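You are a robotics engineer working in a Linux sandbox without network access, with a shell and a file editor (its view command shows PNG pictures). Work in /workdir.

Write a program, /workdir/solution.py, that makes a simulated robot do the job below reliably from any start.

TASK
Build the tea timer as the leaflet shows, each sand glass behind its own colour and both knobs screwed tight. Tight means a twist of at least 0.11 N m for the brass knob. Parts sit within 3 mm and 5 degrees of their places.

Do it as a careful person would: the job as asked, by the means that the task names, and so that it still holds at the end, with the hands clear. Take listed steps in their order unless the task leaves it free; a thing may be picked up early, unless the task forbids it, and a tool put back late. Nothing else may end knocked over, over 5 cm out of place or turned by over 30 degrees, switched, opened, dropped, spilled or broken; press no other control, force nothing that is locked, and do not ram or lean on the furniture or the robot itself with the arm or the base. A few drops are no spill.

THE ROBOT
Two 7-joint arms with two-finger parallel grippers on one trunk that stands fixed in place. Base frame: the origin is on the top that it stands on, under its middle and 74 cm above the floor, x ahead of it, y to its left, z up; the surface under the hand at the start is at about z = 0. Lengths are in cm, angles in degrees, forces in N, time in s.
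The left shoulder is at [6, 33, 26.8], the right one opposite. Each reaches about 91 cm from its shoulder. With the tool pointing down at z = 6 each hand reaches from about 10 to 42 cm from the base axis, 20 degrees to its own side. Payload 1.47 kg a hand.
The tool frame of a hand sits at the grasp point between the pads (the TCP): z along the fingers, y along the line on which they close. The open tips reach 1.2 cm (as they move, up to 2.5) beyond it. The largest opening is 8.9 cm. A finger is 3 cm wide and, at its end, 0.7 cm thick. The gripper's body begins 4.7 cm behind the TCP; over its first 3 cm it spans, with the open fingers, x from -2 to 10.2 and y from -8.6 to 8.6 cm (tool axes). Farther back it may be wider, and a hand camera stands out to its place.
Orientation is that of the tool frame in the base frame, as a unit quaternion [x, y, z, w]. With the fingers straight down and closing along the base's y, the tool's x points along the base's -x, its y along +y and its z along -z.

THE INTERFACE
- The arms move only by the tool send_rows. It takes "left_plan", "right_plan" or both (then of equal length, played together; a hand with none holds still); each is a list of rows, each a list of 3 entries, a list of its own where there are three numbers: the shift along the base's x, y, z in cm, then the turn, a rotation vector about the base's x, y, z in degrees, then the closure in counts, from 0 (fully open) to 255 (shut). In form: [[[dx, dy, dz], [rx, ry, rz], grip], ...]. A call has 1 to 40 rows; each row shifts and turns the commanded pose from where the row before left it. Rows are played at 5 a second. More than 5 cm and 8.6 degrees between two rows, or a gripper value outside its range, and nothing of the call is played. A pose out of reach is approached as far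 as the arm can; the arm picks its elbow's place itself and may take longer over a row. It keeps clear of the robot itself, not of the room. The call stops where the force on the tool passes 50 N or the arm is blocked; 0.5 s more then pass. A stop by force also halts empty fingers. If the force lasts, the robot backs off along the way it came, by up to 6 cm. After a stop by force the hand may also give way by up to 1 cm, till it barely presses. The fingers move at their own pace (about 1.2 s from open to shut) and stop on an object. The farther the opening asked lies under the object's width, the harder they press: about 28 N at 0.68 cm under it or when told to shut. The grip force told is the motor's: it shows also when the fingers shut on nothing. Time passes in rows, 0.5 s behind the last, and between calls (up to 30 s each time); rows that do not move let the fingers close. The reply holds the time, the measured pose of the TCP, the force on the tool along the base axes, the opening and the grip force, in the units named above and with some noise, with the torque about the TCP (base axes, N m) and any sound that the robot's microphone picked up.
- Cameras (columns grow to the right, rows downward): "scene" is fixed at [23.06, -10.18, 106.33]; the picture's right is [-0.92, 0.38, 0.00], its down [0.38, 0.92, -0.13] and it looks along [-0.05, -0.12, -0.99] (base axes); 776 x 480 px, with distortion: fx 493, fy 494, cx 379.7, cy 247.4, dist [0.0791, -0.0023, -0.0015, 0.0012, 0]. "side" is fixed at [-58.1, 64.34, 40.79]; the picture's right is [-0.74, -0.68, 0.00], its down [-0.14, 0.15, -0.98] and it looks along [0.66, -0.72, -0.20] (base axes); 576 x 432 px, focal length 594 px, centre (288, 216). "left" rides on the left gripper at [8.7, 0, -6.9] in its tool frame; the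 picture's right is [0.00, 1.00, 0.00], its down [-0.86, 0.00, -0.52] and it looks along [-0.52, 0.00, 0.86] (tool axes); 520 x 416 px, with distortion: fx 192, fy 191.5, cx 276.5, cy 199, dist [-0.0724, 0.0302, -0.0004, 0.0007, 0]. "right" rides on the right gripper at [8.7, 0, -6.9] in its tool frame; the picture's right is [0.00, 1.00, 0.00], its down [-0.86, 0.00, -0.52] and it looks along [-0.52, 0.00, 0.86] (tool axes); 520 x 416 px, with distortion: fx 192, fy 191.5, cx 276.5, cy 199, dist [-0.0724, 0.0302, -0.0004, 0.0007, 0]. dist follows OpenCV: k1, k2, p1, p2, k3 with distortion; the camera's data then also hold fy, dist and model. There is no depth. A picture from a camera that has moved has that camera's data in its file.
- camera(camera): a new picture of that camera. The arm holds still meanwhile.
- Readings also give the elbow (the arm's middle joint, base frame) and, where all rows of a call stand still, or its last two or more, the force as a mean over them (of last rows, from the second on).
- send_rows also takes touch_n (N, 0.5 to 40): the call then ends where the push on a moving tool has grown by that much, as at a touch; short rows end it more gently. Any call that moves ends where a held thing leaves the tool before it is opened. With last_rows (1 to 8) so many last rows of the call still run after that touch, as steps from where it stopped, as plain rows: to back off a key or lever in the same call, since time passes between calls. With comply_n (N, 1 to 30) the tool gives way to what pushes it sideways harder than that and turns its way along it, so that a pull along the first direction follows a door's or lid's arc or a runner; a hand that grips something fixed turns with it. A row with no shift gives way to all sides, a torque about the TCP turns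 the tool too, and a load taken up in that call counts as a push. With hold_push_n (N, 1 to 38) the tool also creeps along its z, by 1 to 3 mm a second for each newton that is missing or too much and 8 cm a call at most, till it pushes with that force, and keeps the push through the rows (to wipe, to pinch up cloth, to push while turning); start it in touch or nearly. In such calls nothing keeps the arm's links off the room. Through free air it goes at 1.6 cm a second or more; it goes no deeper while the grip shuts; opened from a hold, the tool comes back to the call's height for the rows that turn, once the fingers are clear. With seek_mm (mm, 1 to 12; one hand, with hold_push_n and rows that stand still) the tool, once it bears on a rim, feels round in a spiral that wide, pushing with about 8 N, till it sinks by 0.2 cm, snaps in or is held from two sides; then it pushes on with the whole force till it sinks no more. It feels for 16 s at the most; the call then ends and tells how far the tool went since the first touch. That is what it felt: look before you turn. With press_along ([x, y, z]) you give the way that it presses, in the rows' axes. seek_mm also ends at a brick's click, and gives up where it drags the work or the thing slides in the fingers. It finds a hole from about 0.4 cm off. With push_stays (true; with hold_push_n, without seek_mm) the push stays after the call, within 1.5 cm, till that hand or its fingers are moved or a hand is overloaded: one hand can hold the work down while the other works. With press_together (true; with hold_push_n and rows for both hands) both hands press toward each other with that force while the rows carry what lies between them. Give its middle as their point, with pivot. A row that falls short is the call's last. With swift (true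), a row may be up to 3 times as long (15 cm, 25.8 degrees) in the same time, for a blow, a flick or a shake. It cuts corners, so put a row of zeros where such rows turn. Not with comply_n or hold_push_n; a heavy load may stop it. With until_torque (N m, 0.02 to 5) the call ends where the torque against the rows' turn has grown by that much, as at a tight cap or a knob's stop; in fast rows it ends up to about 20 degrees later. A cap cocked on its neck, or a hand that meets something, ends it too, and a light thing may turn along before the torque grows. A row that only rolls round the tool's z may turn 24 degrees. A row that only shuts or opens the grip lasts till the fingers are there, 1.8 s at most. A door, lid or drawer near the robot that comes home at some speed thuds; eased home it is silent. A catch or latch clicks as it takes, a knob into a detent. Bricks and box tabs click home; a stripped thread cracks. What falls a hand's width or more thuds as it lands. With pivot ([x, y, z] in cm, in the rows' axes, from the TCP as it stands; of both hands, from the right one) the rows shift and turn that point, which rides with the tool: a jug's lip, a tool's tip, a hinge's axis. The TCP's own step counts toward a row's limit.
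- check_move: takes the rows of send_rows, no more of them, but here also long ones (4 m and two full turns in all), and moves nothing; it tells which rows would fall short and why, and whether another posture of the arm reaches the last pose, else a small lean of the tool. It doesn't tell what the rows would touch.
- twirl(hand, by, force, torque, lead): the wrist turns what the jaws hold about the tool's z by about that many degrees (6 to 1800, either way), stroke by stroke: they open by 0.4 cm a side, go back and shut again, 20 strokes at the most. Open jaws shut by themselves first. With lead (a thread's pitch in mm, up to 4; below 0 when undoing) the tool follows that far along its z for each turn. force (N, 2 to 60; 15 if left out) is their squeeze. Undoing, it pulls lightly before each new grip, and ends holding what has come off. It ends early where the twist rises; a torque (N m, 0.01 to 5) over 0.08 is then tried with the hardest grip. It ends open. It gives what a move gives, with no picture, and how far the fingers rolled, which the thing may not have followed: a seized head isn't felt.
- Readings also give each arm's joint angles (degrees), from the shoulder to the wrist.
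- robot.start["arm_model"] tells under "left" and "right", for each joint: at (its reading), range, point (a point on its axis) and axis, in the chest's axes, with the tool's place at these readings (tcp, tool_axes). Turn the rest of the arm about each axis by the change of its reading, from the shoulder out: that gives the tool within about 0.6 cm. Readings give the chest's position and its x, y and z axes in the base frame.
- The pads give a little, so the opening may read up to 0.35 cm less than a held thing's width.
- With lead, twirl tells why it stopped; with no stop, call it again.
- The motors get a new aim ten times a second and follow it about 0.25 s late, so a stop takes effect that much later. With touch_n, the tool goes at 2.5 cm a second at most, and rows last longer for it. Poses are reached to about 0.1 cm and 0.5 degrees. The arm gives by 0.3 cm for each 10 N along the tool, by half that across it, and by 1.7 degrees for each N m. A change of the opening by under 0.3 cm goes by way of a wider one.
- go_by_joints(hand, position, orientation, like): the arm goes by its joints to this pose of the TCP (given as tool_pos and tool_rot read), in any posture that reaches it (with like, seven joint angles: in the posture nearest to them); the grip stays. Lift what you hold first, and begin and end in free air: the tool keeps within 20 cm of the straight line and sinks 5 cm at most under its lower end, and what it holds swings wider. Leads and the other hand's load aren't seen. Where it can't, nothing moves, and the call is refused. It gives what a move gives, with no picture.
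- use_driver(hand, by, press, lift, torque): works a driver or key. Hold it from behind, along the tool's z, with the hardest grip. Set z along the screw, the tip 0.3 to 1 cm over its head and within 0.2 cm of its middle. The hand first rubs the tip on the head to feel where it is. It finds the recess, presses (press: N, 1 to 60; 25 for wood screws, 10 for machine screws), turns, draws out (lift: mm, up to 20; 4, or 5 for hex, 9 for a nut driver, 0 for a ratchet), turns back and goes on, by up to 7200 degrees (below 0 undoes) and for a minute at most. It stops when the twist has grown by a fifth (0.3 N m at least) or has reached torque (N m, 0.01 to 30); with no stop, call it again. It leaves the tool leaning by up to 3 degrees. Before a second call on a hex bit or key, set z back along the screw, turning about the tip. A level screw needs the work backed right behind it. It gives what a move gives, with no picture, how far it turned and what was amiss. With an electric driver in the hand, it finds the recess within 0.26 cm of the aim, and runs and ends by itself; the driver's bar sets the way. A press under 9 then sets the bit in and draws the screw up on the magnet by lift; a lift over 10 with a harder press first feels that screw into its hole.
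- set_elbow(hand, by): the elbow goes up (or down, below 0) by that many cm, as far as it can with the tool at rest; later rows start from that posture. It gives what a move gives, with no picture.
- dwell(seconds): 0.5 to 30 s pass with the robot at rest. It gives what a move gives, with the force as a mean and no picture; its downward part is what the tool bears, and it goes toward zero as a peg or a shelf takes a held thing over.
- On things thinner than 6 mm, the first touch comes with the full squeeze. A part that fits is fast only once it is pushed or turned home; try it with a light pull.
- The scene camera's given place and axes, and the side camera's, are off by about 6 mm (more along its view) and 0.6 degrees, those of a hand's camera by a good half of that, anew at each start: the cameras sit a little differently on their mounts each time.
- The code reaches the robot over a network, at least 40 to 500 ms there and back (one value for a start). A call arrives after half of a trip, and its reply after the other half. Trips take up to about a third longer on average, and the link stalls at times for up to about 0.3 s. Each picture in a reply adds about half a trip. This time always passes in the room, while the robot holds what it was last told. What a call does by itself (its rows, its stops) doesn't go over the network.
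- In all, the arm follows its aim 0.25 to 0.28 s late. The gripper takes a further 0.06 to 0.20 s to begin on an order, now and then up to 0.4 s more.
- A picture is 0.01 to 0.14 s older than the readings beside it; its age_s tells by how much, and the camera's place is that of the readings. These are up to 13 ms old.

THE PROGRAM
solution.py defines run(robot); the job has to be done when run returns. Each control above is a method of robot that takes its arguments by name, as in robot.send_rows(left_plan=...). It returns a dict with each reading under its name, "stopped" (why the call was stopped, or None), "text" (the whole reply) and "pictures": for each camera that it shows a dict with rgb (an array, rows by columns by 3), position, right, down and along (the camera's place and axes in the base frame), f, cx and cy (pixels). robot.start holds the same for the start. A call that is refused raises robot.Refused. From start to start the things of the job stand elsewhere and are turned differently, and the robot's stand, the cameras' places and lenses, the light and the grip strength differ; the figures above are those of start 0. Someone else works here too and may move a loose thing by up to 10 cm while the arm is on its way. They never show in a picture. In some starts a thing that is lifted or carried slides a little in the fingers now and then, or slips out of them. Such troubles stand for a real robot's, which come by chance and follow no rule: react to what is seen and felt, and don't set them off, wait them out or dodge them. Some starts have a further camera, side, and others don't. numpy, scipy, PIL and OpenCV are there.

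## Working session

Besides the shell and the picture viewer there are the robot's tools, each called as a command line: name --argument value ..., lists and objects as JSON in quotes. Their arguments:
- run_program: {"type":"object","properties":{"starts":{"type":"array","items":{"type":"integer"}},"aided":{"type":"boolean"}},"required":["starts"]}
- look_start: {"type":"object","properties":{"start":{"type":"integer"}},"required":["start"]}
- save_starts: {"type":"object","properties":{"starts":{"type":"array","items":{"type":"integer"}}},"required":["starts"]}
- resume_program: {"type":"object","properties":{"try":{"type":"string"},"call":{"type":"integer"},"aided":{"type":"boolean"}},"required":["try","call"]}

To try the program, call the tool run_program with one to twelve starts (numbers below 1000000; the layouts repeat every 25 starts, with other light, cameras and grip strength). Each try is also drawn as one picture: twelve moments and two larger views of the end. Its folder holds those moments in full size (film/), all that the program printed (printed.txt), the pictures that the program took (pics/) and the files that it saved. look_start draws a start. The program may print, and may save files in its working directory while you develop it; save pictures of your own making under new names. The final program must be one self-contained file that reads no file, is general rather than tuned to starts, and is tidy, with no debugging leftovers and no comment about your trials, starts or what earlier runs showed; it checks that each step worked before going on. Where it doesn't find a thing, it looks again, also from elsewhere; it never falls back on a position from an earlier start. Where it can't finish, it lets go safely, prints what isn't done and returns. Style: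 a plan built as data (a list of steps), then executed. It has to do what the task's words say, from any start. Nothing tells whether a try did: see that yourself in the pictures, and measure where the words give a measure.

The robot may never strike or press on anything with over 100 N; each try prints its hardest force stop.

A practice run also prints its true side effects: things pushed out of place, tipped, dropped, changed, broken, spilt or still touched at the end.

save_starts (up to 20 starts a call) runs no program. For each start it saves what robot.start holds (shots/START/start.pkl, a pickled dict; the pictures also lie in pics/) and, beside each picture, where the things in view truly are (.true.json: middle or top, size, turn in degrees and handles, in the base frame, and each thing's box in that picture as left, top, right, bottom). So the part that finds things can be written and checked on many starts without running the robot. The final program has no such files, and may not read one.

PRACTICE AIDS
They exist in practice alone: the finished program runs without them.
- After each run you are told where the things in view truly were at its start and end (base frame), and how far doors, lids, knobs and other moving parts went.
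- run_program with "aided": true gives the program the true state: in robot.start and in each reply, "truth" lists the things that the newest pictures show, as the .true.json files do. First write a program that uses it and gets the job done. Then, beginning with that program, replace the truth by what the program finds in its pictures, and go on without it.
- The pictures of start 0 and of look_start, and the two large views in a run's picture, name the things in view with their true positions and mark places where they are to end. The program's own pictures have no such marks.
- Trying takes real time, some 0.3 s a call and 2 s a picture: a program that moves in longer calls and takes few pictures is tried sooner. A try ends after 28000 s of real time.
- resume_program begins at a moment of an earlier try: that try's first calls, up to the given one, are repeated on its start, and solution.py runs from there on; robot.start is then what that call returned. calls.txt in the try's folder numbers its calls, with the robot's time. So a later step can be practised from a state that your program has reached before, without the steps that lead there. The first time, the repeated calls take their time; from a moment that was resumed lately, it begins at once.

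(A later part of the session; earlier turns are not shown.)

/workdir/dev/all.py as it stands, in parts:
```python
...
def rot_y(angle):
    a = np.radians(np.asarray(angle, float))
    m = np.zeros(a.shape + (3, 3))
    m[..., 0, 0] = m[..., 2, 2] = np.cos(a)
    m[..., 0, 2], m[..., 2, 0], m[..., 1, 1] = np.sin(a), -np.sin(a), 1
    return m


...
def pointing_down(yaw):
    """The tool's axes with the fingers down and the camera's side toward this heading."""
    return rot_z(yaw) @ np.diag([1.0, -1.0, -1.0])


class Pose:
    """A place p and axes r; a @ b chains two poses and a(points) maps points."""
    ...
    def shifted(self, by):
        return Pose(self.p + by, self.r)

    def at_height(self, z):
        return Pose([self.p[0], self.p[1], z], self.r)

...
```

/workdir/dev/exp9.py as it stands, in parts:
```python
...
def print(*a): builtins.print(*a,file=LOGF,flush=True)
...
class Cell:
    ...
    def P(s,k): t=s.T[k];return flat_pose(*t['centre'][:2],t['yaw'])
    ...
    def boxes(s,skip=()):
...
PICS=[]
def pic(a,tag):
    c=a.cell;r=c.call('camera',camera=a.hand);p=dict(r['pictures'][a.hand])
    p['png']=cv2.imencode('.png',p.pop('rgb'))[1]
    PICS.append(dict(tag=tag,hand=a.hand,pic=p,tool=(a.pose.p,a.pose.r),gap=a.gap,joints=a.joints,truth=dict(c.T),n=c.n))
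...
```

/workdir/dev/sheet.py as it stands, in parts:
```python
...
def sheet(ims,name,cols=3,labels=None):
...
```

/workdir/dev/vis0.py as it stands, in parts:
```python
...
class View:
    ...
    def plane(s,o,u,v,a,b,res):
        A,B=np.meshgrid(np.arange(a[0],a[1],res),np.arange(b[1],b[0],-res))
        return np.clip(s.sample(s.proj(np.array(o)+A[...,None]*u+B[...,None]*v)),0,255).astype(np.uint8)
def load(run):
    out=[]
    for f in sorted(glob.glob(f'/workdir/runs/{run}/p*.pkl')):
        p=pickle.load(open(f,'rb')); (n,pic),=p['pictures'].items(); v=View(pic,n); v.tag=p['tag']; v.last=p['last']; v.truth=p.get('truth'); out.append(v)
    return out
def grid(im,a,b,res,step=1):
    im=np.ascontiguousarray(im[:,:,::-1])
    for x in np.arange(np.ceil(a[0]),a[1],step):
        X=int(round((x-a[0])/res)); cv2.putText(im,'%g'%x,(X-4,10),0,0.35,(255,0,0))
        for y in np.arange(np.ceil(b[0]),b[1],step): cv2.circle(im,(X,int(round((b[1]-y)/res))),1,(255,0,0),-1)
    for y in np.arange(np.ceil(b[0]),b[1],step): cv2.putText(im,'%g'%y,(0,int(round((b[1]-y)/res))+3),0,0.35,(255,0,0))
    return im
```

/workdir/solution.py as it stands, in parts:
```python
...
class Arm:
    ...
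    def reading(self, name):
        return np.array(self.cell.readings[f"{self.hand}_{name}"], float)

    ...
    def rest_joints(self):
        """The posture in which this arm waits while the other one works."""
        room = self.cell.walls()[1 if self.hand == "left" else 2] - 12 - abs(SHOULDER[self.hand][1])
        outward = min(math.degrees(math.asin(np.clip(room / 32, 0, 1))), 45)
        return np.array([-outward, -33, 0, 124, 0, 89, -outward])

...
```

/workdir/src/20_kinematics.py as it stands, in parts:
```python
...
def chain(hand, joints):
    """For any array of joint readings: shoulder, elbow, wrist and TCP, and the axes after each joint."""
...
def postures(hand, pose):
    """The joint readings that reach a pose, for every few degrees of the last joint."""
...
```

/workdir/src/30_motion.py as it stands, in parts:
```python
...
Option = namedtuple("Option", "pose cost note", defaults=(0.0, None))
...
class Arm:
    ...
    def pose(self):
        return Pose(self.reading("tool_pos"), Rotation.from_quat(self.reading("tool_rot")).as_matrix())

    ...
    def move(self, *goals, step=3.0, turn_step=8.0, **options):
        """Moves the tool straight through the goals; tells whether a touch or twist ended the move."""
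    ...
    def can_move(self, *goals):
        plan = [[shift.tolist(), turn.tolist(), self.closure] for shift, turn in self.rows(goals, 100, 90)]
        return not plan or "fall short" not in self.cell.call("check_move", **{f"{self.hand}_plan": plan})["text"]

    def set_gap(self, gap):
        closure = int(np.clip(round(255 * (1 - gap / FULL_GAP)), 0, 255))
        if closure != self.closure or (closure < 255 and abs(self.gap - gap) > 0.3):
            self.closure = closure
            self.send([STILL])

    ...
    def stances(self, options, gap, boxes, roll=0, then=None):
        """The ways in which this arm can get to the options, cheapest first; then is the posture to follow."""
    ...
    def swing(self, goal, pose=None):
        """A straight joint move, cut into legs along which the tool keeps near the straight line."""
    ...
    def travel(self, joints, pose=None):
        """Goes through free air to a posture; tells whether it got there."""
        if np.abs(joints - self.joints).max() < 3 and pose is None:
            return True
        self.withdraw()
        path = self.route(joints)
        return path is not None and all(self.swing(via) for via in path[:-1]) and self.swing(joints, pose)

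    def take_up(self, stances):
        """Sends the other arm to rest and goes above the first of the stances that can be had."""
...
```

```bash
cd /workdir; for d in runs/015*; do echo $d; sed -E "s/([0-9]+\.[0-9])[0-9]+/\1/g; s/'left'/L/; s/'right'/R/; s/hand would fall short//; s/the arm would meet//" $d/log.txt | cut -c1-190 | head -24; done
```

```text
runs/015_start27
18 green sand glass0 left 8.9 [0.6 0.  9.7] 14 0.0 11.0 5.3
178 spindle1 left 4.6 [0.6 0.  8.4] 14 -15.0 3.0 4.1
195 278.9 send_rows INHAND spindle1 [ 0.3 -0.   4. ] -> [-1.7 11.6  7.7] [22.0, 4.5, 5.2] 0 gap 1.6
195 278.9 send_rows MOVED spindle0 [22.0, 4.4, 5.2] -176.0 -> [22.1, -7.5, 8.3] -180.0 0 L [21.4, -7.6, 12.2] R [36.3, -34.8, 36.7]
197 281.7 send_rows INHAND spindle1 [-1.7 11.6  7.7] -> [ 1.8 11.4 21. ] [22.0, 4.5, 5.2] 0 gap 1.6
197 281.7 send_rows MOVED spindle0 [22.0, -7.5, 8.3] -180.0 -> [22.0, -7.3, 22.0] -180.0 0 L [21.3, -7.5, 25.9] R [36.3, -34.8, 36.7]
199 283.1 send_rows INHAND spindle1 [ 1.8 11.4 21. ] -> [ 2.8 11.5 25. ] [22.0, 4.5, 5.2] 0 gap 1.6
199 283.1 send_rows MOVED spindle0 [22.0, -7.4, 22.1] -180.0 -> [22.1, -7.4, 26.1] -180.0 0 L [21.3, -7.6, 30.0] R [36.3, -34.8, 36.7]
200 285.9 go_by_joints INHAND spindle1 [ 2.8 11.5 25. ] -> [ 1.5 24.1 25.3] [22.0, 4.5, 5.2] 0 gap 1.6
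200 285.9 go_by_joints MOVED spindle0 [22.1, -7.4, 26.1] -180.0 -> [29.7, 27.8, 26.1] -23.0 0 L [30.3, 27.6, 29.9] R [36.3, -34.8, 36.7]
202 287.9 send_rows INHAND spindle1 [ 1.5 24.1 25.3] -> [ 9.2 24.8 19. ] [22.0, 4.5, 5.2] 0 gap 1.6
202 287.9 send_rows MOVED spindle0 [29.7, 27.7, 26.1] -23.0 -> [20.9, 29.7, 22.0] -23.0 0 L [21.6, 29.6, 25.9] R [36.3, -34.8, 36.7]
203 288.8 send_rows INHAND spindle1 [ 9.2 24.8 19. ] -> [ 8.8 24.8 17.3] [22.0, 4.5, 5.2] 0 gap 1.6
203 288.8 send_rows MOVED spindle0 [20.9, 29.7, 22.0] -23.0 -> [20.8, 29.7, 20.2] -23.0 0 L [21.5, 29.6, 24.1] R [36.3, -34.8, 36.7]
204 290.4 send_rows INHAND spindle1 [ 8.8 24.8 17.3] -> [ 8.3 24.8 15.3] [22.0, 4.5, 5.2] 0 gap 1.6
204 290.4 send_rows MOVED spindle0 [20.8, 29.7, 20.2] -23.0 -> [20.8, 29.7, 18.1] -23.0 0 L [21.4, 29.6, 22.0] R [36.3, -34.8, 36.7]
206 292.2 send_rows INHAND spindle1 [ 8.3 24.8 15.3] -> [ 9.3 24.8 19.1] [22.0, 4.5, 5.2] 0 gap 1.6
206 292.2 send_rows MOVED spindle0 [20.8, 29.7, 18.1] -23.0 -> [20.8, 29.7, 22.1] -23.0 0 L [21.5, 29.5, 26.0] R [36.3, -34.8, 36.7]
208 294.0 send_rows INHAND spindle1 [ 9.3 24.8 19.1] -> [ 1.5 24.2 25.3] [22.0, 4.5, 5.2] 0 gap 1.6
208 294.0 send_rows MOVED spindle0 [20.9, 29.7, 22.2] -23.0 -> [29.9, 27.8, 26.2] -23.0 0 L [30.5, 27.7, 30.0] R [36.3, -34.8, 36.7]
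209 296.8 go_by_joints INHAND spindle1 [ 1.5 24.2 25.3] -> [ 2.9 11.6 25. ] [22.0, 4.5, 5.2] 0 gap 1.6
209 296.8 go_by_joints MOVED spindle0 [29.9, 27.8, 26.2] -23.0 -> [22.0, -7.5, 26.1] -180.0 0 L [21.3, -7.7, 30.0] R [36.3, -34.8, 36.7]
211 298.3 send_rows INHAND spindle1 [ 2.9 11.6 25. ] -> [ 1.7 11.6 21.1] [22.0, 4.5, 5.2] 0 gap 1.6
211 298.3 send_rows MOVED spindle0 [22.1, -7.5, 26.1] -180.0 -> [22.0, -7.6, 22.1] -180.0 0 L [21.3, -7.7, 26.0] R [36.3, -34.8, 36.7]
runs/015_start29
173 spindle1 right 5.9 [0.6 0.  8.4] 14 15.0 -0.0 4.9
195 254.2 go_by_joints INHAND spindle1 [0.4 0.  4. ] -> [ 0.5 -0.   3.8] [23.6, -16.0, 26.2] 2 gap 1.6
209 272.1 send_rows MOVED spindle1 [30.7, -47.8, 5.5] 175.0 -> [30.9, -47.7, 5.2] 175.0 0 L [36.3, 34.9, 36.6] R [30.3, -48.0, 9.2]
209 top bar0 right 6.5 [1.  0.  2.1] 25 13.0 9.0 0.8
233 302.2 send_rows INHAND top bar0 [-0.2  0.   2. ] -> [-0.1 -0.   2.2] [22.9, -24.5, 24.1] 0 gap 3.4
245 brass knob0 right 4.6 [0.6 0.  3.1] 14 -6.0 14.0 3.7
281 brass knob1 right 5.1 [0.6 0.  3.1] 14 -10.0 -0.0 3.9
end
runs/015_start32
16 green sand glass0 left 5.7 [0.6 0.  9.7] 14 4.0 11.0 8.0
228 top bar0 right 5.0 [1.  0.  2.1] 25 -10.0 17.0 0.6
281 send_rows ['stopped in row 3 (right hand): the held thing left the tool; the commanded pose is now the measured one']
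281 327.4 send_rows INHAND brass knob0 [-0.6 -0.   2.9] -> [-4.2  4.8  4.2] [30.3, -26.8, 1.9] 0 gap 0.0
281 327.4 send_rows MOVED brass knob1 [30.3, -26.8, 1.8] -111.0 -> [30.5, -20.5, 1.9] -140.0 0 L [27.5, 54.5, 36.7] R [30.5, -20.3, 6.1]
281 TROUBLE brass knob0 the right arm's move ended early: stopped in row 3 (right hand): the held thing left the tool; the commanded pose is now the measured one
300 send_rows ['stopped in row 3 (right hand): the held thing left the tool; the commanded pose is now the measured one']
300 351.7 send_rows INHAND brass knob1 [-0.6 -0.   2.9] -> [-4.2  4.6  3.6] [30.3, -26.7, 1.9] 0 gap 0.0
300 351.7 send_rows MOVED brass knob0 [30.3, -26.7, 1.8] -111.0 -> [30.5, -20.6, 1.9] -139.0 0 L [27.5, 54.5, 36.7] R [30.4, -20.4, 5.5]
300 TROUBLE brass knob1 the right arm's move ended early: stopped in row 3 (right hand): the held thing left the tool; the commanded pose is now the measured one
end
runs/015_start35
174 spindle1 right 6.6 [0.6 0.  8.4] 14 12.0 6.0 4.1
210 top bar0 right 8.2 [1.  0.  2.1] 25 21.0 5.0 1.1
243 send_rows ['the right upper arm leant on something, up to 4 N']
244 send_rows ['the right upper arm leant on something, up to 4 N']
246 brass knob0 right 4.9 [0.6 0.  3.1] 14 -1.0 16.0 3.9
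282 brass knob1 right 6.2 [0.6 0.  3.1] 14 -4.0 -0.0 4.4
end
runs/015_start38
210 top bar0 right 9.9 [3.5 0.  2.1] 25 16.0 -3.0 1.4
231 282.8 send_rows INHAND top bar0 [-2.5 -0.   2.9] -> [-2.4 -0.   3.2] [25.9, -44.9, 28.3] 4 gap 3.3
244 send_rows ['the right upper arm leant on something, up to 12 N']
244 299.8 send_rows INHAND top bar0 [-2.4 -0.   3.2] -> [-2.1  0.   3.5] [18.1, -39.0, 23.6] 15 gap 3.4
246 304.2 send_rows INHAND top bar0 [-2.1  0.   3.5] -> [-2.4 -0.   2.9] [18.0, -38.8, 2.7] 1 gap 3.4
247 brass knob0 right 5.7 [0.6 0.  3.1] 14 1.0 11.0 5.1
283 brass knob1 right 4.7 [0.6 0.  3.1] 14 9.0 14.0 3.6
end
```

```bash
cd /workdir && cat > dev/exp10.py <<'EOF'
def run(robot):
    c=Cell(robot);L,Rt=c.arms['left'],c.arms['right']
    try:
      for k,tip in (('green sand glass0',8.2),('spindle0',7.5),('brass knob0',.5),('top bar0',-.3)):
        a=Rt;t=c.T[k];P=c.P(k).at_height(t['foot_top_z'][0]);a.set_gap(5)
        g=a.take_up(a.stances([Option(P@Pose([0,0,tip+2.45],pointing_down(w))) for w in ((0,180) if 'bar' in k else range(0,360,30))],5,c.boxes([k]))).pose
        a.move(g,step=1.5);a.set_gap(0);c.held=('right',k);a.move(g.shifted(3*Z),step=1)
        a.take_up(a.stances([Option(Pose([28,-8,30],pointing_down(-90)))],3,c.boxes([k])))
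        foot=30-2.45-tip;hgt=t['size'][2]
        for dz,pitch in ((hgt/2,0),(hgt-1,0),(0,-25)) if hgt>3 else ((hgt/2,0),(0,-35)):
            r=pointing_down(-90)@rot_y(90+31-pitch);view=r@[-.515,0,.857];cam=np.array([28,-8+(6 if 'bar' in k else 0),foot+dz])-view*(15 if hgt>3 else 14)
            g2=Pose(cam-r@[8.7,0,-6.9],r);J=postures('left',g2.shifted(8*Y))
            J=J[chain('left',J)[0][1][:,2]>30];J=J[chain('left',J)[0][2][:,2]>7]
            if not len(J): print('no J',k,dz,pitch);continue
            q=J[np.argmin(np.abs(J-L.joints).max(1))]
            if L.swing(q) and L.can_move(g2): L.move(g2);pic(L,k);PICS[-1]['held']=(a.pose.p,a.pose.r,foot);L.move(g2.shifted(8*Y))
            else: pic(L,k);PICS[-1]['held']=(a.pose.p,a.pose.r,foot)
        a.travel(*[(s.joints,s.stage) for s in a.stances([Option(g)],3,c.boxes([k]))][0]);a.move(g.at_height(26),g.shifted(4*Z));a.move(g,step=.5,touch_n=10);c.held=None;a.set_gap(5)
    finally: pickle.dump(PICS,open('pics.pkl','wb'))
EOF
cat > dev/data.py <<'EOF'
import pickle,cv2,glob,numpy as np
def pics(run):
    out=pickle.load(open(f'/workdir/runs/{run}/pics.pkl','rb'))
    for d in out: d['pic']['rgb']=cv2.imdecode(d['pic'].pop('png'),1);d['run']=run
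    return out
EOF
python - <<'EOF'
import sys;sys.path.insert(0,'dev')
from vis0 import *;from sheet import *;from data import *
ims=[];lab=[]
for run in ('015_start27','015_start32','015_start38'):
  D=pics(run)
  for d in D:
    if d['tag'] in ('brass knob0 hover','brass knob0 lift','brass knob0 ins','spindle0 hover','spindle0 ins','red sand glass0 ins'):
        im=d['pic']['rgb'][150:300,236:316];ims.append(cv2.resize((255*(im/255.)**.7).astype(np.uint8),None,fx=3,fy=3,interpolation=cv2.INTER_CUBIC));lab.append(d['tag'])
sheet(ims,'s1',6,lab)
ims=[]
for run in ('015_start27','015_start32','015_start38'):
  ims+=[d['pic']['rgb'] for d in pics(run) if d['tag']=='survey']
sheet(ims,'s2',3)
EOF
```

```text
(no output)
```

View /workdir/pics/s1.png

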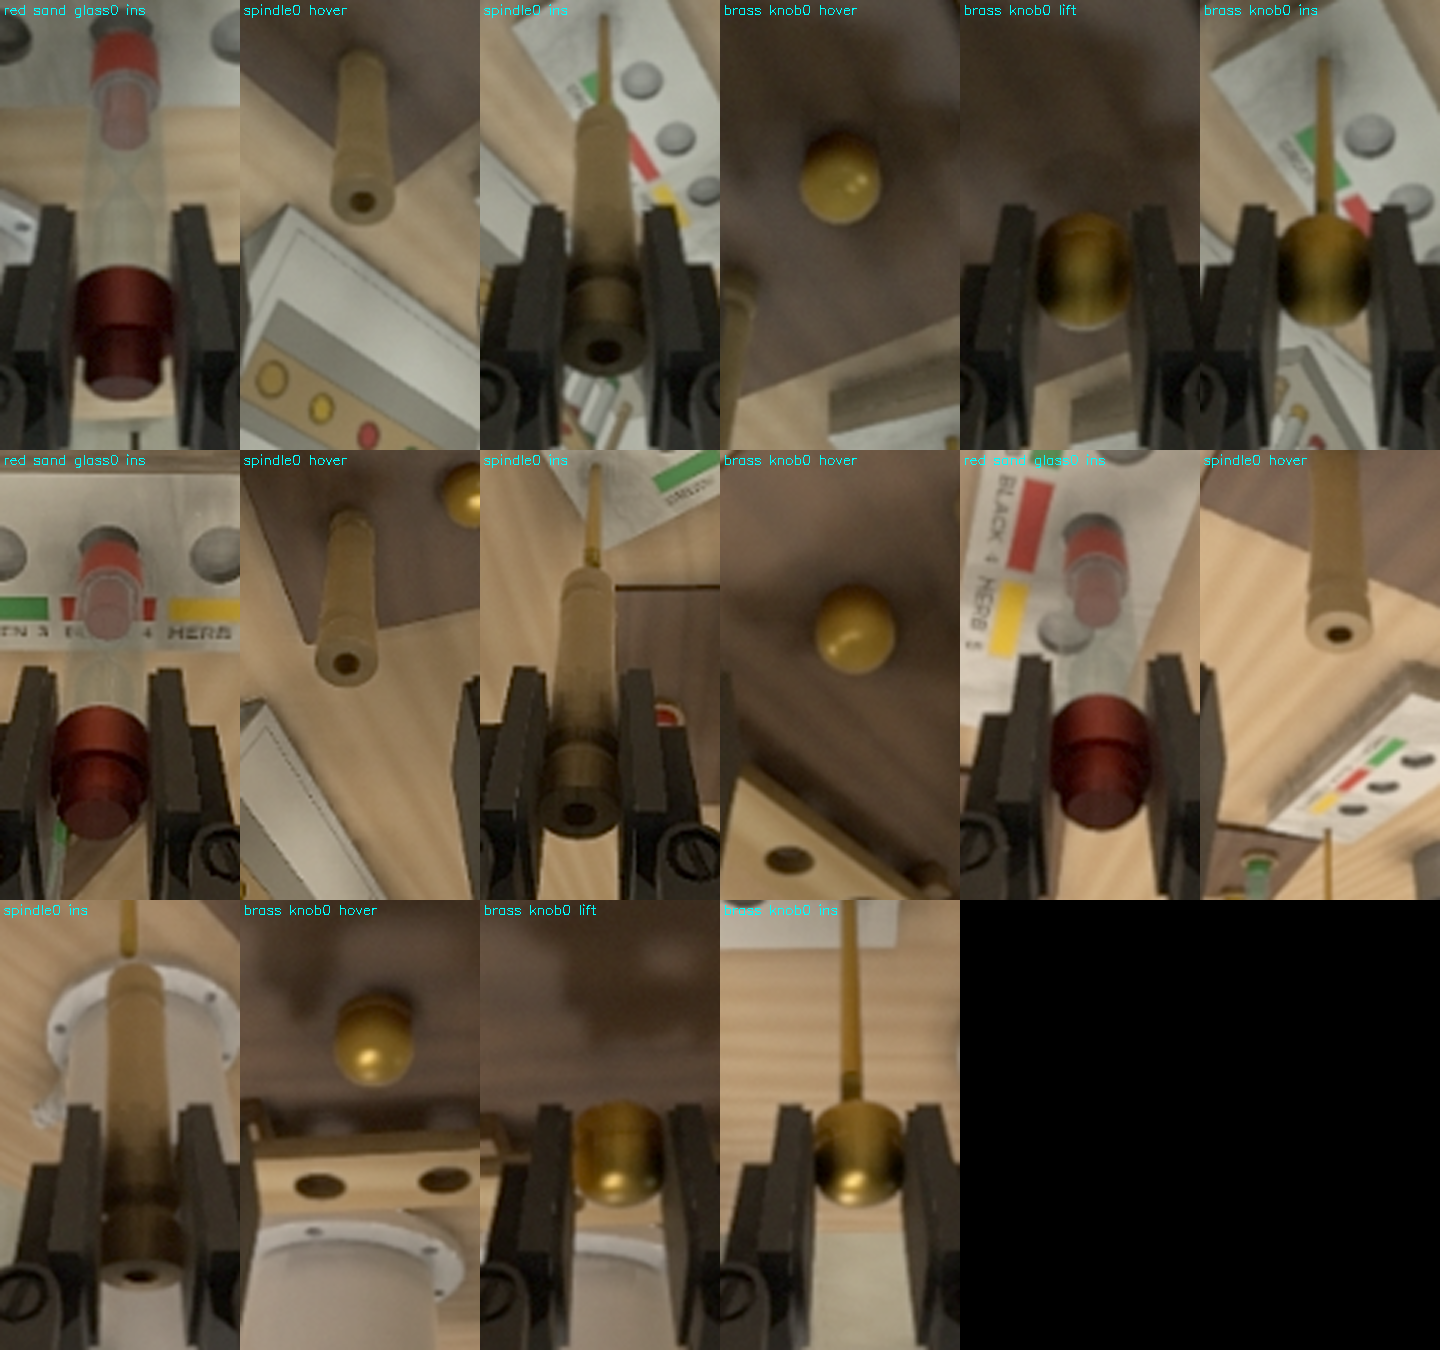

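View /workdir/pics/s2.png

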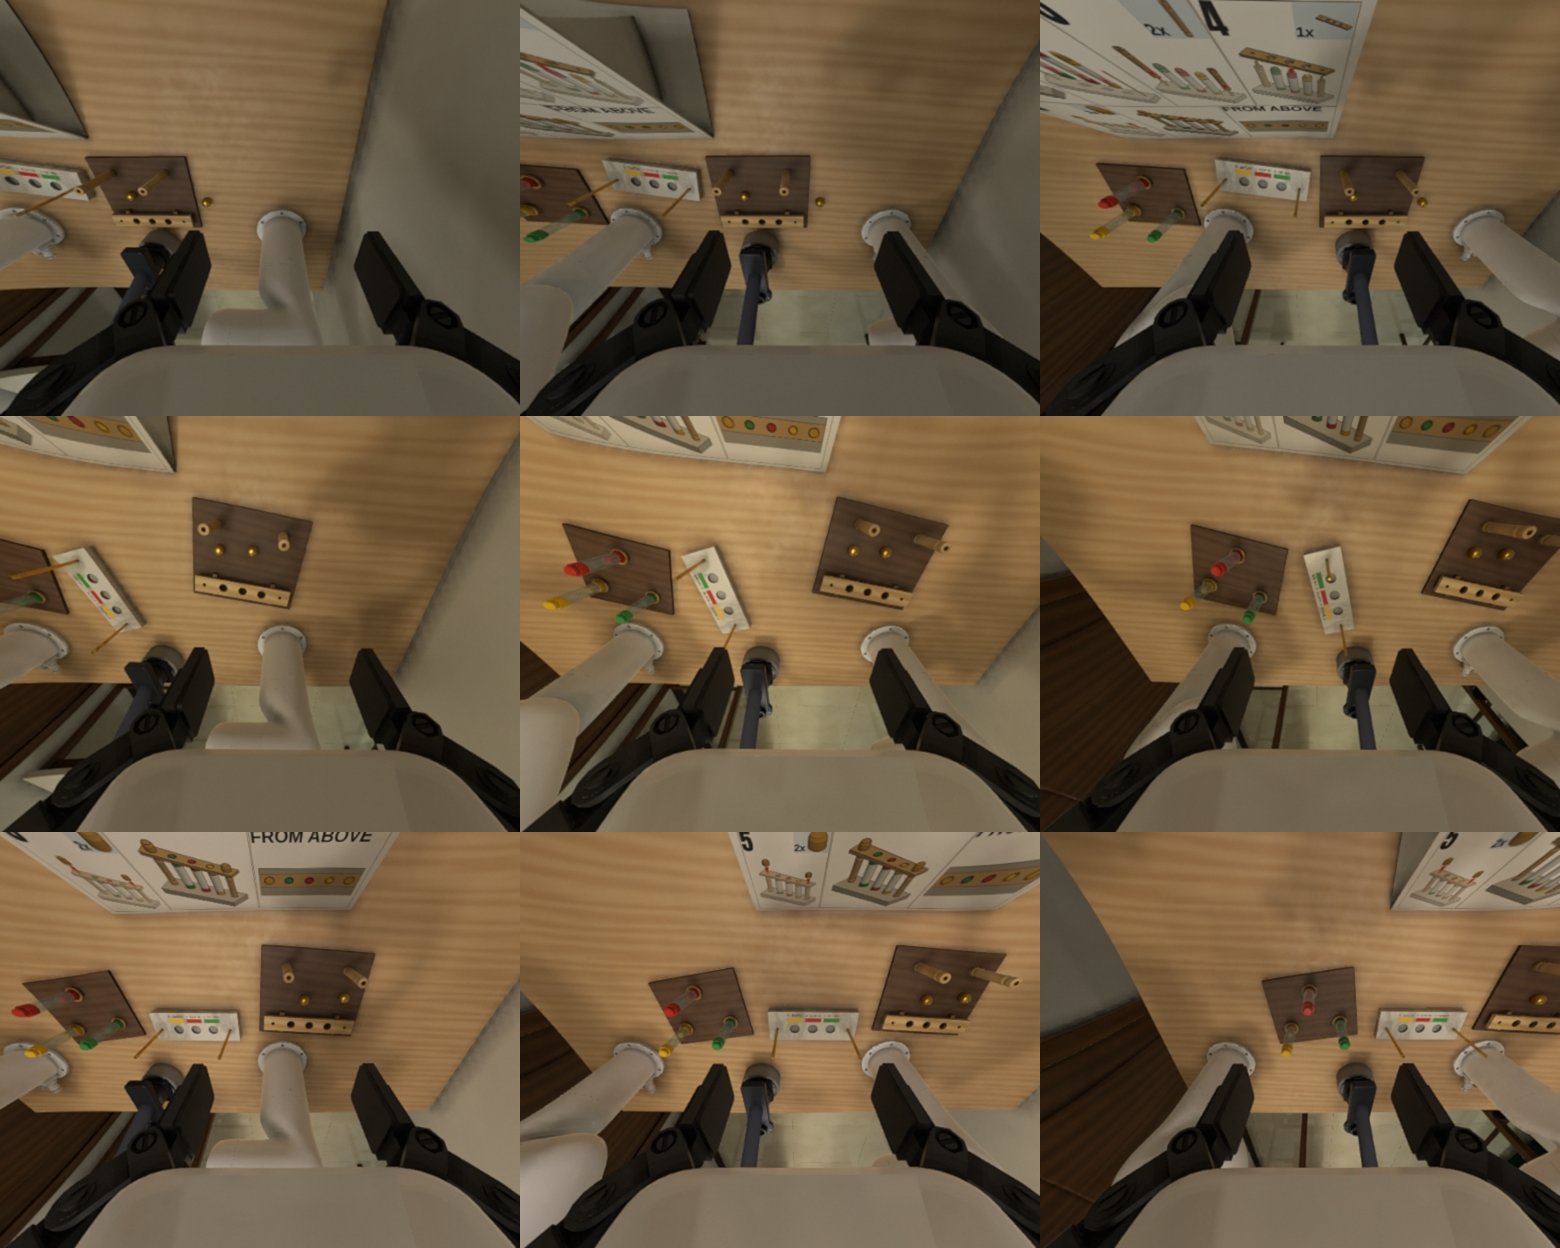

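```bash
cd /workdir && python - <<'EOF'
s=open('dev/exp10.py').read()
s=s.replace("r=pointing_down(-90)@rot_y(90+31-pitch)","r=pointing_down(90)@rot_y(-59+pitch)").replace("[28,-8,30]","[28,-8,36]").replace("foot=30-","foot=36-").replace("(15 if hgt>3 else 14)","16")
open('dev/exp10.py','w').write(s)
EOF
cat src/10* src/20* src/30* dev/exp9.py dev/exp10.py > solution.py
```

```text
(no output)
```

run_program --starts '[20]' --aided true

```text
start 20: the program crashed; ended at 40 s after 35 calls; force stops 0; side effects: timer green is still touched; picture: runs/016_start20/film.png
truly, at the start (base frame, cm): timer base middle [22.9, -13.0, 6.3], turned -65.0 degrees; green sand glass middle [25.5, 6.6, 6.0], turned 166.0 degrees; red sand glass middle [34.6, 10.1, 6.0], turned 166.0 degrees; yellow sand glass middle [28.2, 17.3, 6.0], turned 166.0 degrees; top bar middle [25.0, -36.5, 2.5], turned -90.0 degrees; spindle middle [37.0, -30.5, 5.2], turned -180.0 degrees; spindle middle [37.0, -42.5, 5.2], turned -180.0 degrees; brass knob middle [32.4, -35.0, 1.9], turned 86.0 degrees; brass knob middle [34.4, -48.7, 1.0], turned 114.0 degrees; tea timer leaflet middle [52.4, -21.7, 13.3], turned -90.0 degrees; sand glass board middle [30.2, 11.1, 0.9], turned -104.0 degrees; spindle board middle [31.0, -36.5, 1.5], turned -90.0 degrees
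truly, at the end (base frame, cm): timer base middle [22.9, -13.0, 6.3], turned -65.0 degrees; green sand glass middle [25.8, 7.9, 16.8], turned 167.0 degrees; red sand glass middle [34.6, 10.1, 6.0], turned 166.0 degrees; yellow sand glass middle [28.2, 17.3, 6.0], turned 166.0 degrees; top bar middle [25.0, -36.5, 2.5], turned -90.0 degrees; spindle middle [37.0, -30.5, 5.2], turned -180.0 degrees; spindle middle [37.0, -42.5, 5.2], turned -180.0 degrees; brass knob middle [32.4, -35.0, 1.9], turned 86.0 degrees; brass knob middle [34.4, -48.7, 1.0], turned 114.0 degrees; sand glass board middle [30.2, 11.1, 0.9], turned -104.0 degrees; tea timer leaflet middle [52.4, -21.7, 13.3], turned -90.0 degrees
Traceback (most recent call last):
  File "solution.py", line 653, in run
    a.travel(*[(s.joints,s.stage) for s in a.stances([Option(g)],3,c.boxes([k]))][0]);a.move(g.at_height(26),g.shifted(4*Z));a.move(g,step=.5,touch_n=10);c.held=None;a.set_gap(5)
                                                                                      ~~~~~~^^^^^^^^^^^^^^^^^^^^^^^^^^^^^^^^
  File "solution.py", line 338, in move
    raise Trouble(f"the {self.hand} arm's move ended early: {reply['stopped'] or 'out of reach'}")
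<run_path>.Trouble: the right arm's move ended early: stopped in row 8 (left hand): the arm was blocked (hand on the other arm); the commanded pose is now the measured one
```

```bash
cd /workdir && cut -c1-200 runs/016_start20/log.txt | head; python - <<'EOF'
import sys;sys.path.insert(0,'dev')
from vis0 import *;from sheet import *;from data import *
D=pics('016_start20');ims=[]
for d in D:
    v=View(d['pic']);v.img=255*(v.img/255)**.7;p,r,foot=d['held'];print(d['tag'],v.p,foot)
    if 'bar' in d['tag']: continue
    ims.append(grid(v.plane([p[0],p[1],foot],np.array([1,0,0]),np.array([0,0,1]),(-1.4,1.4),(-1,11),1/70),(-1.4,1.4),(-1,11),1/70,.5)[:,:,::-1])
sheet(ims,'s1',8)
EOF
```

```text
26 REFUSED [-10. -55.  18. 150.  74.  88.  84.] [-40. -49.  44. 172. 104. 113.  48.]
28 REFUSED [-21. -51.  29. 161.  88.  97.  66.] [-40. -49.  44. 172. 104. 113.  48.]
30 REFUSED [ 43. -28.   4. 121.   2.  86. 136.] [ 61.  -7.   3. 113.   0.  74.  47.]
32 REFUSED [ 52. -18.   3. 117.   1.  80.  92.] [ 61.  -7.   3. 113.   0.  74.  47.]
34 REFUSED [ 56. -12.   4. 115.   1.  78.  70.] [ 61.  -7.   3. 113.   0.  74.  47.]
35 send_rows ['right hand out of reach, approached as far as the arm can: row 8 (row 8: the arm would meet the other arm; short by 2.3 cm and 0.0 degrees)', 'stops so far: 1', 'stopped in row 8 (left 
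green sand glass0 [27.98  7.88 30.6 ] 25.349999999999998
green sand glass0 [27.92  7.8  34.7 ] 25.349999999999998
green sand glass0 [27.87 14.34 25.09] 25.349999999999998
```

View /workdir/pics/s1.png

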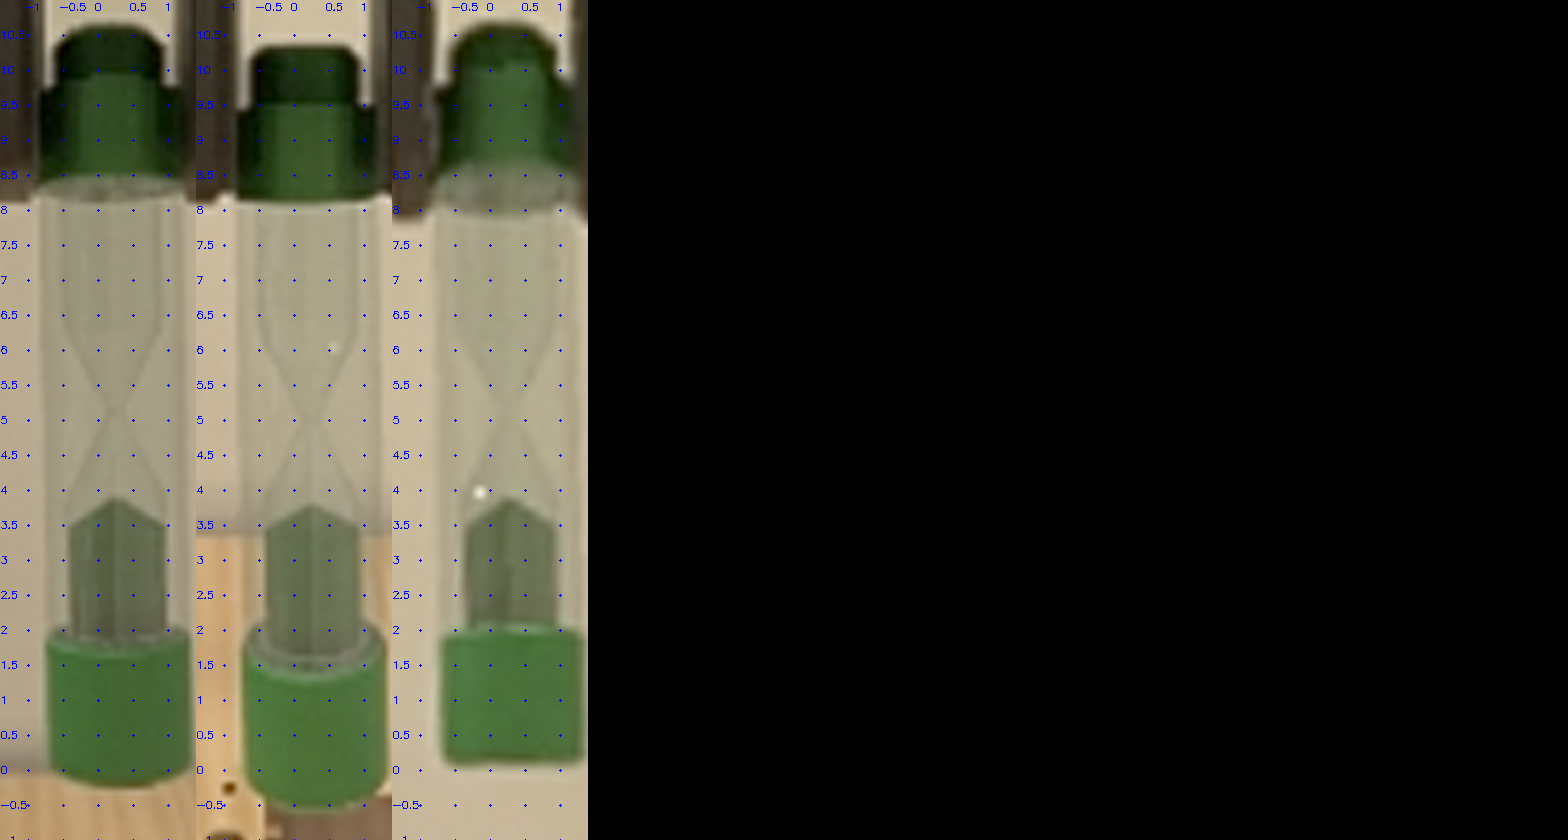

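```bash
cd /workdir && python - <<'EOF'
s=open('dev/exp10.py').read()
s=s.replace("('green sand glass0',8.2),","").replace(",(0,-25))",")").replace("(0,-35)","(0,-12)").replace("('brass knob0',.5)","('brass knob0',.3)").replace(",('top bar0',-.3)","")
s=s.replace("        a.travel(*","        L.swing(L.rest_joints());a.travel(*")
open('dev/exp10.py','w').write(s)
EOF
cat src/10* src/20* src/30* dev/exp9.py dev/exp10.py > solution.py
```

```text
(no output)
```

run_program --starts '[20]' --aided true

```text
start 20: the program ran to its end; ended at 81 s after 58 calls; force stops 0; side effects: none; picture: runs/017_start20/film.png
truly, at the start (base frame, cm): timer base middle [22.9, -13.0, 6.3], turned -65.0 degrees; green sand glass middle [25.5, 6.6, 6.0], turned 166.0 degrees; red sand glass middle [34.6, 10.1, 6.0], turned 166.0 degrees; yellow sand glass middle [28.2, 17.3, 6.0], turned 166.0 degrees; top bar middle [25.0, -36.5, 2.5], turned -90.0 degrees; spindle middle [37.0, -30.5, 5.2], turned -180.0 degrees; spindle middle [37.0, -42.5, 5.2], turned -180.0 degrees; brass knob middle [32.4, -35.0, 1.9], turned 86.0 degrees; brass knob middle [34.4, -48.7, 1.0], turned 114.0 degrees; tea timer leaflet middle [52.4, -21.7, 13.3], turned -90.0 degrees; sand glass board middle [30.2, 11.1, 0.9], turned -104.0 degrees; spindle board middle [31.0, -36.5, 1.5], turned -90.0 degrees
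truly, at the end (base frame, cm): timer base middle [22.9, -13.0, 6.3], turned -65.0 degrees; green sand glass middle [25.5, 6.6, 6.0], turned 166.0 degrees; red sand glass middle [34.6, 10.1, 6.0], turned 166.0 degrees; yellow sand glass middle [28.2, 17.3, 6.0], turned 166.0 degrees; top bar middle [25.0, -36.5, 2.5], turned -90.0 degrees; spindle middle [37.0, -30.5, 5.2], turned 180.0 degrees; spindle middle [37.0, -42.5, 5.2], turned -180.0 degrees; brass knob middle [32.4, -35.0, 1.9], turned 86.0 degrees; brass knob middle [34.4, -48.7, 1.0], turned 114.0 degrees; spindle board middle [31.0, -36.5, 1.5], turned -90.0 degrees; tea timer leaflet middle [52.4, -21.7, 13.3], turned -90.0 degrees
```

```bash
cd /workdir && cut -c1-200 runs/017_start20/log.txt | head -4; python - <<'EOF'
import sys;sys.path.insert(0,'dev')
from vis0 import *;from sheet import *;from data import *
D=pics('017_start20');ims=[]
for d in D:
    v=View(d['pic']);v.img=255*(v.img/255)**.6;p,r,foot=d['held'];print(d['tag'],v.p,foot)
    a,b,res=((-1.4,1.6),(-.6,9.4),1/70) if 'spin' in d['tag'] else ((-1.4,1.8),(-1,3),1/150)
    ims.append(grid(v.plane([p[0],p[1],foot],np.array([1,0,0]),np.array([0,0,1]),a,b,res),a,b,res,.5)[:,:,::-1])
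im=np.hstack([np.pad(i,((0,701-i.shape[0]),(0,0),(0,0))) for i in ims])
sheet([im],'s1',1)
EOF
```

```text
39 54.4 send_rows INHAND brass knob0 [0.  0.  5.7] -> [0.  0.  1.8] [32.3, -35.0, 4.9] 0 gap 2.05
spindle0 [27.95  7.89 30.61] 26.049999999999997
spindle0 [27.99  7.78 33.83] 26.049999999999997
brass knob0 [28.04  7.93 34.34] 33.25
brass knob0 [27.91  7.6  29.98] 33.25
```

View /workdir/pics/s1.png

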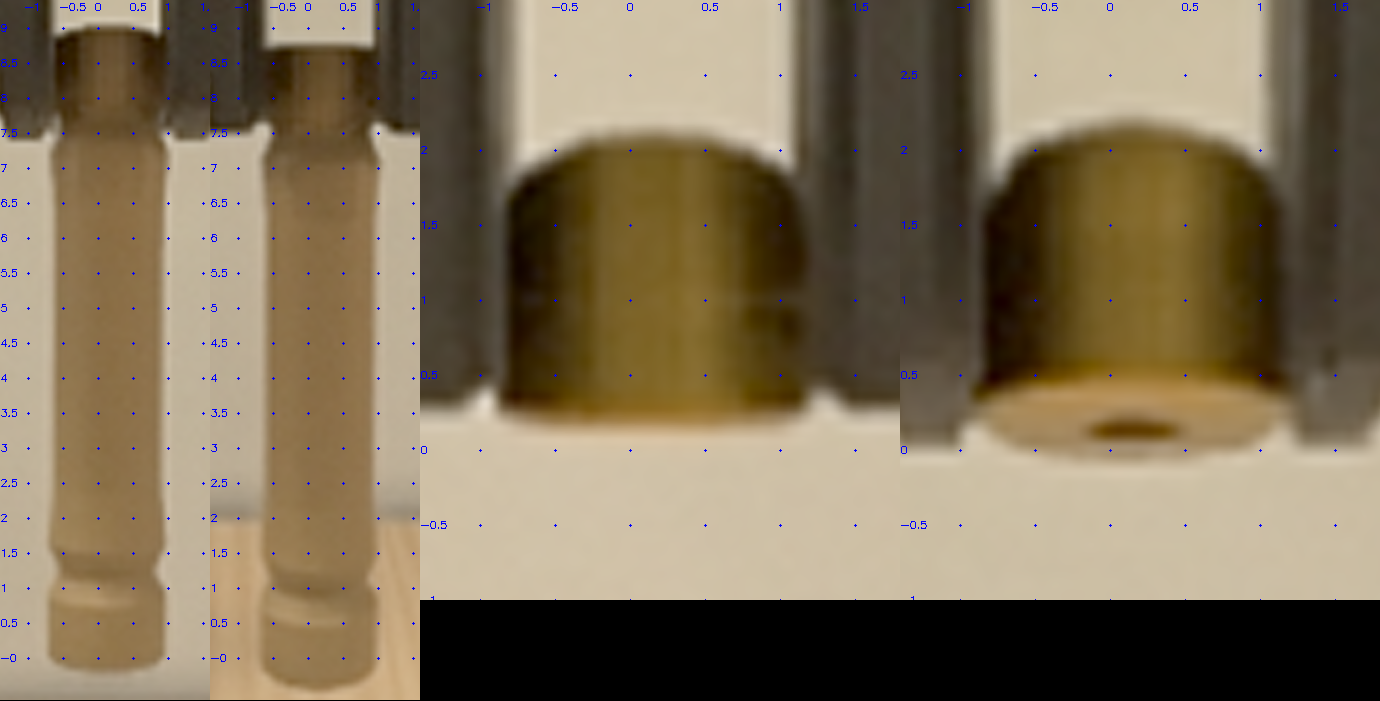

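```bash
cd /workdir && sed -n 278,284p runs/015_start32/calls.txt | tr '\n' ';'; cat > dev/exp11.py <<'EOF'
def run(robot):
    c=Cell(robot);a=c.arms['right']
    def st(t): print(t,a.pose.p,a.gap,a.reading('grip_force'),a.reading('contact_force'),[(t['centre'],t['tilt']) for t in c.readings['truth'] if 'knob' in t['name']])
    np.set_printoptions(precision=2)
    try:
        pic(a,'a');st('0');a.set_gap(0);st('shut');pic(a,'b')
        for i in range(6): a.move(a.aim.shifted(.4*Z));st('up');pic(a,'c')
    finally: pickle.dump(PICS,open('pics.pkl','wb'))
EOF
cat src/10* src/20* src/30* dev/exp9.py dev/exp11.py > solution.py
```

```text
278 323.2 s send_rows;279 324.4 s send_rows;280 326.0 s send_rows;281 327.4 s send_rows;282 330.0 s dwell;283 330.0 s camera;284 334.4 s send_rows;
```

resume_program --try "015_start32" --call 280 --aided true

```text
start 32: the program crashed; ended at 331 s after 10 calls; force stops 0; side effects: none; picture: runs/018_start32/film.png
truly, at the start (base frame, cm): timer base middle [20.8, 7.3, 6.3], turned -166.0 degrees; green sand glass middle [20.1, 23.1, 6.0], turned 165.0 degrees; red sand glass middle [29.3, 26.4, 6.0], turned 165.0 degrees; yellow sand glass middle [22.9, 33.7, 6.0], turned 165.0 degrees; top bar middle [22.2, -24.4, 2.5], turned -101.0 degrees; spindle middle [35.2, -20.8, 5.2], turned 169.0 degrees; spindle middle [32.9, -32.6, 5.2], turned 169.0 degrees; brass knob middle [30.4, -20.4, 1.9], turned -141.0 degrees; brass knob middle [30.2, -26.8, 1.9], turned -111.0 degrees; tea timer leaflet middle [54.4, 5.9, 13.3], turned -95.0 degrees; spindle board middle [28.1, -25.5, 1.5], turned -101.0 degrees; sand glass board middle [24.9, 27.5, 0.9], turned -105.0 degrees
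truly, at the end (base frame, cm): timer base middle [20.8, 7.3, 6.3], turned -166.0 degrees; green sand glass middle [20.2, 23.1, 6.0], turned 165.0 degrees; red sand glass middle [29.2, 26.4, 6.0], turned 165.0 degrees; yellow sand glass middle [22.9, 33.7, 6.0], turned 165.0 degrees; top bar middle [22.2, -24.3, 2.5], turned -101.0 degrees; spindle middle [35.2, -20.8, 5.2], turned 173.0 degrees; spindle middle [32.9, -32.6, 5.2], turned 169.0 degrees; brass knob middle [30.5, -20.5, 1.9], turned -141.0 degrees; brass knob middle [30.3, -26.7, 1.9], turned -111.0 degrees; spindle board middle [28.1, -25.5, 1.5], turned -101.0 degrees; tea timer leaflet middle [54.4, 5.9, 13.3], turned -95.0 degrees
Traceback (most recent call last):
  File "solution.py", line 642, in run
    for i in range(6): a.move(a.aim.shifted(.4*Z));st('up');pic(a,'c')
                       ~~~~~~^^^^^^^^^^^^^^^^^^^^^
  File "solution.py", line 338, in move
    raise Trouble(f"the {self.hand} arm's move ended early: {reply['stopped'] or 'out of reach'}")
<run_path>.Trouble: the right arm's move ended early: stopped in row 1 (right hand): the held thing left the tool; the commanded pose is now the measured one
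```

```bash
cd /workdir && cut -c1-200 runs/018_start32/log.txt | head -14; python - <<'EOF'
import sys;sys.path.insert(0,'dev')
from vis0 import *;from sheet import *;from data import *
D=pics('018_start32')
sheet([cv2.resize((255*(d['pic']['rgb'][180:290,226:326]/255.)**.7).astype(np.uint8),None,fx=3,fy=3,interpolation=cv2.INTER_CUBIC) for d in D[:5]],'s1',5)
EOF
```

```text
0 [ 30.94 -20.16   4.76] 1.9 26.9 [-2.5 -1.7 25.9] [([30.6, -20.5, 1.8], 0), ([30.3, -26.8, 1.8], 0)]
shut [ 30.95 -20.16   4.76] 1.9 26.7 [-3.  -0.8 25.5] [([30.6, -20.5, 1.8], 0), ([30.3, -26.8, 1.8], 0)]
up [ 30.95 -20.16   4.81] 1.8 26.7 [ 0.1 -1.  16.4] [([30.6, -20.5, 1.8], 0), ([30.3, -26.7, 1.9], 0)]
up [ 30.88 -20.2    4.95] 1.66 26.8 [3.2 0.  9. ] [([30.5, -20.5, 1.9], 0), ([30.3, -26.7, 1.9], 0)]
up [ 30.7  -20.3    5.22] 0.01 21.0 [-0.4  0.9  7.7] [([30.5, -20.5, 1.8], 0), ([30.3, -26.7, 1.9], 0)]
10 send_rows ['stopped in row 1 (right hand): the held thing left the tool; the commanded pose is now the measured one']
```

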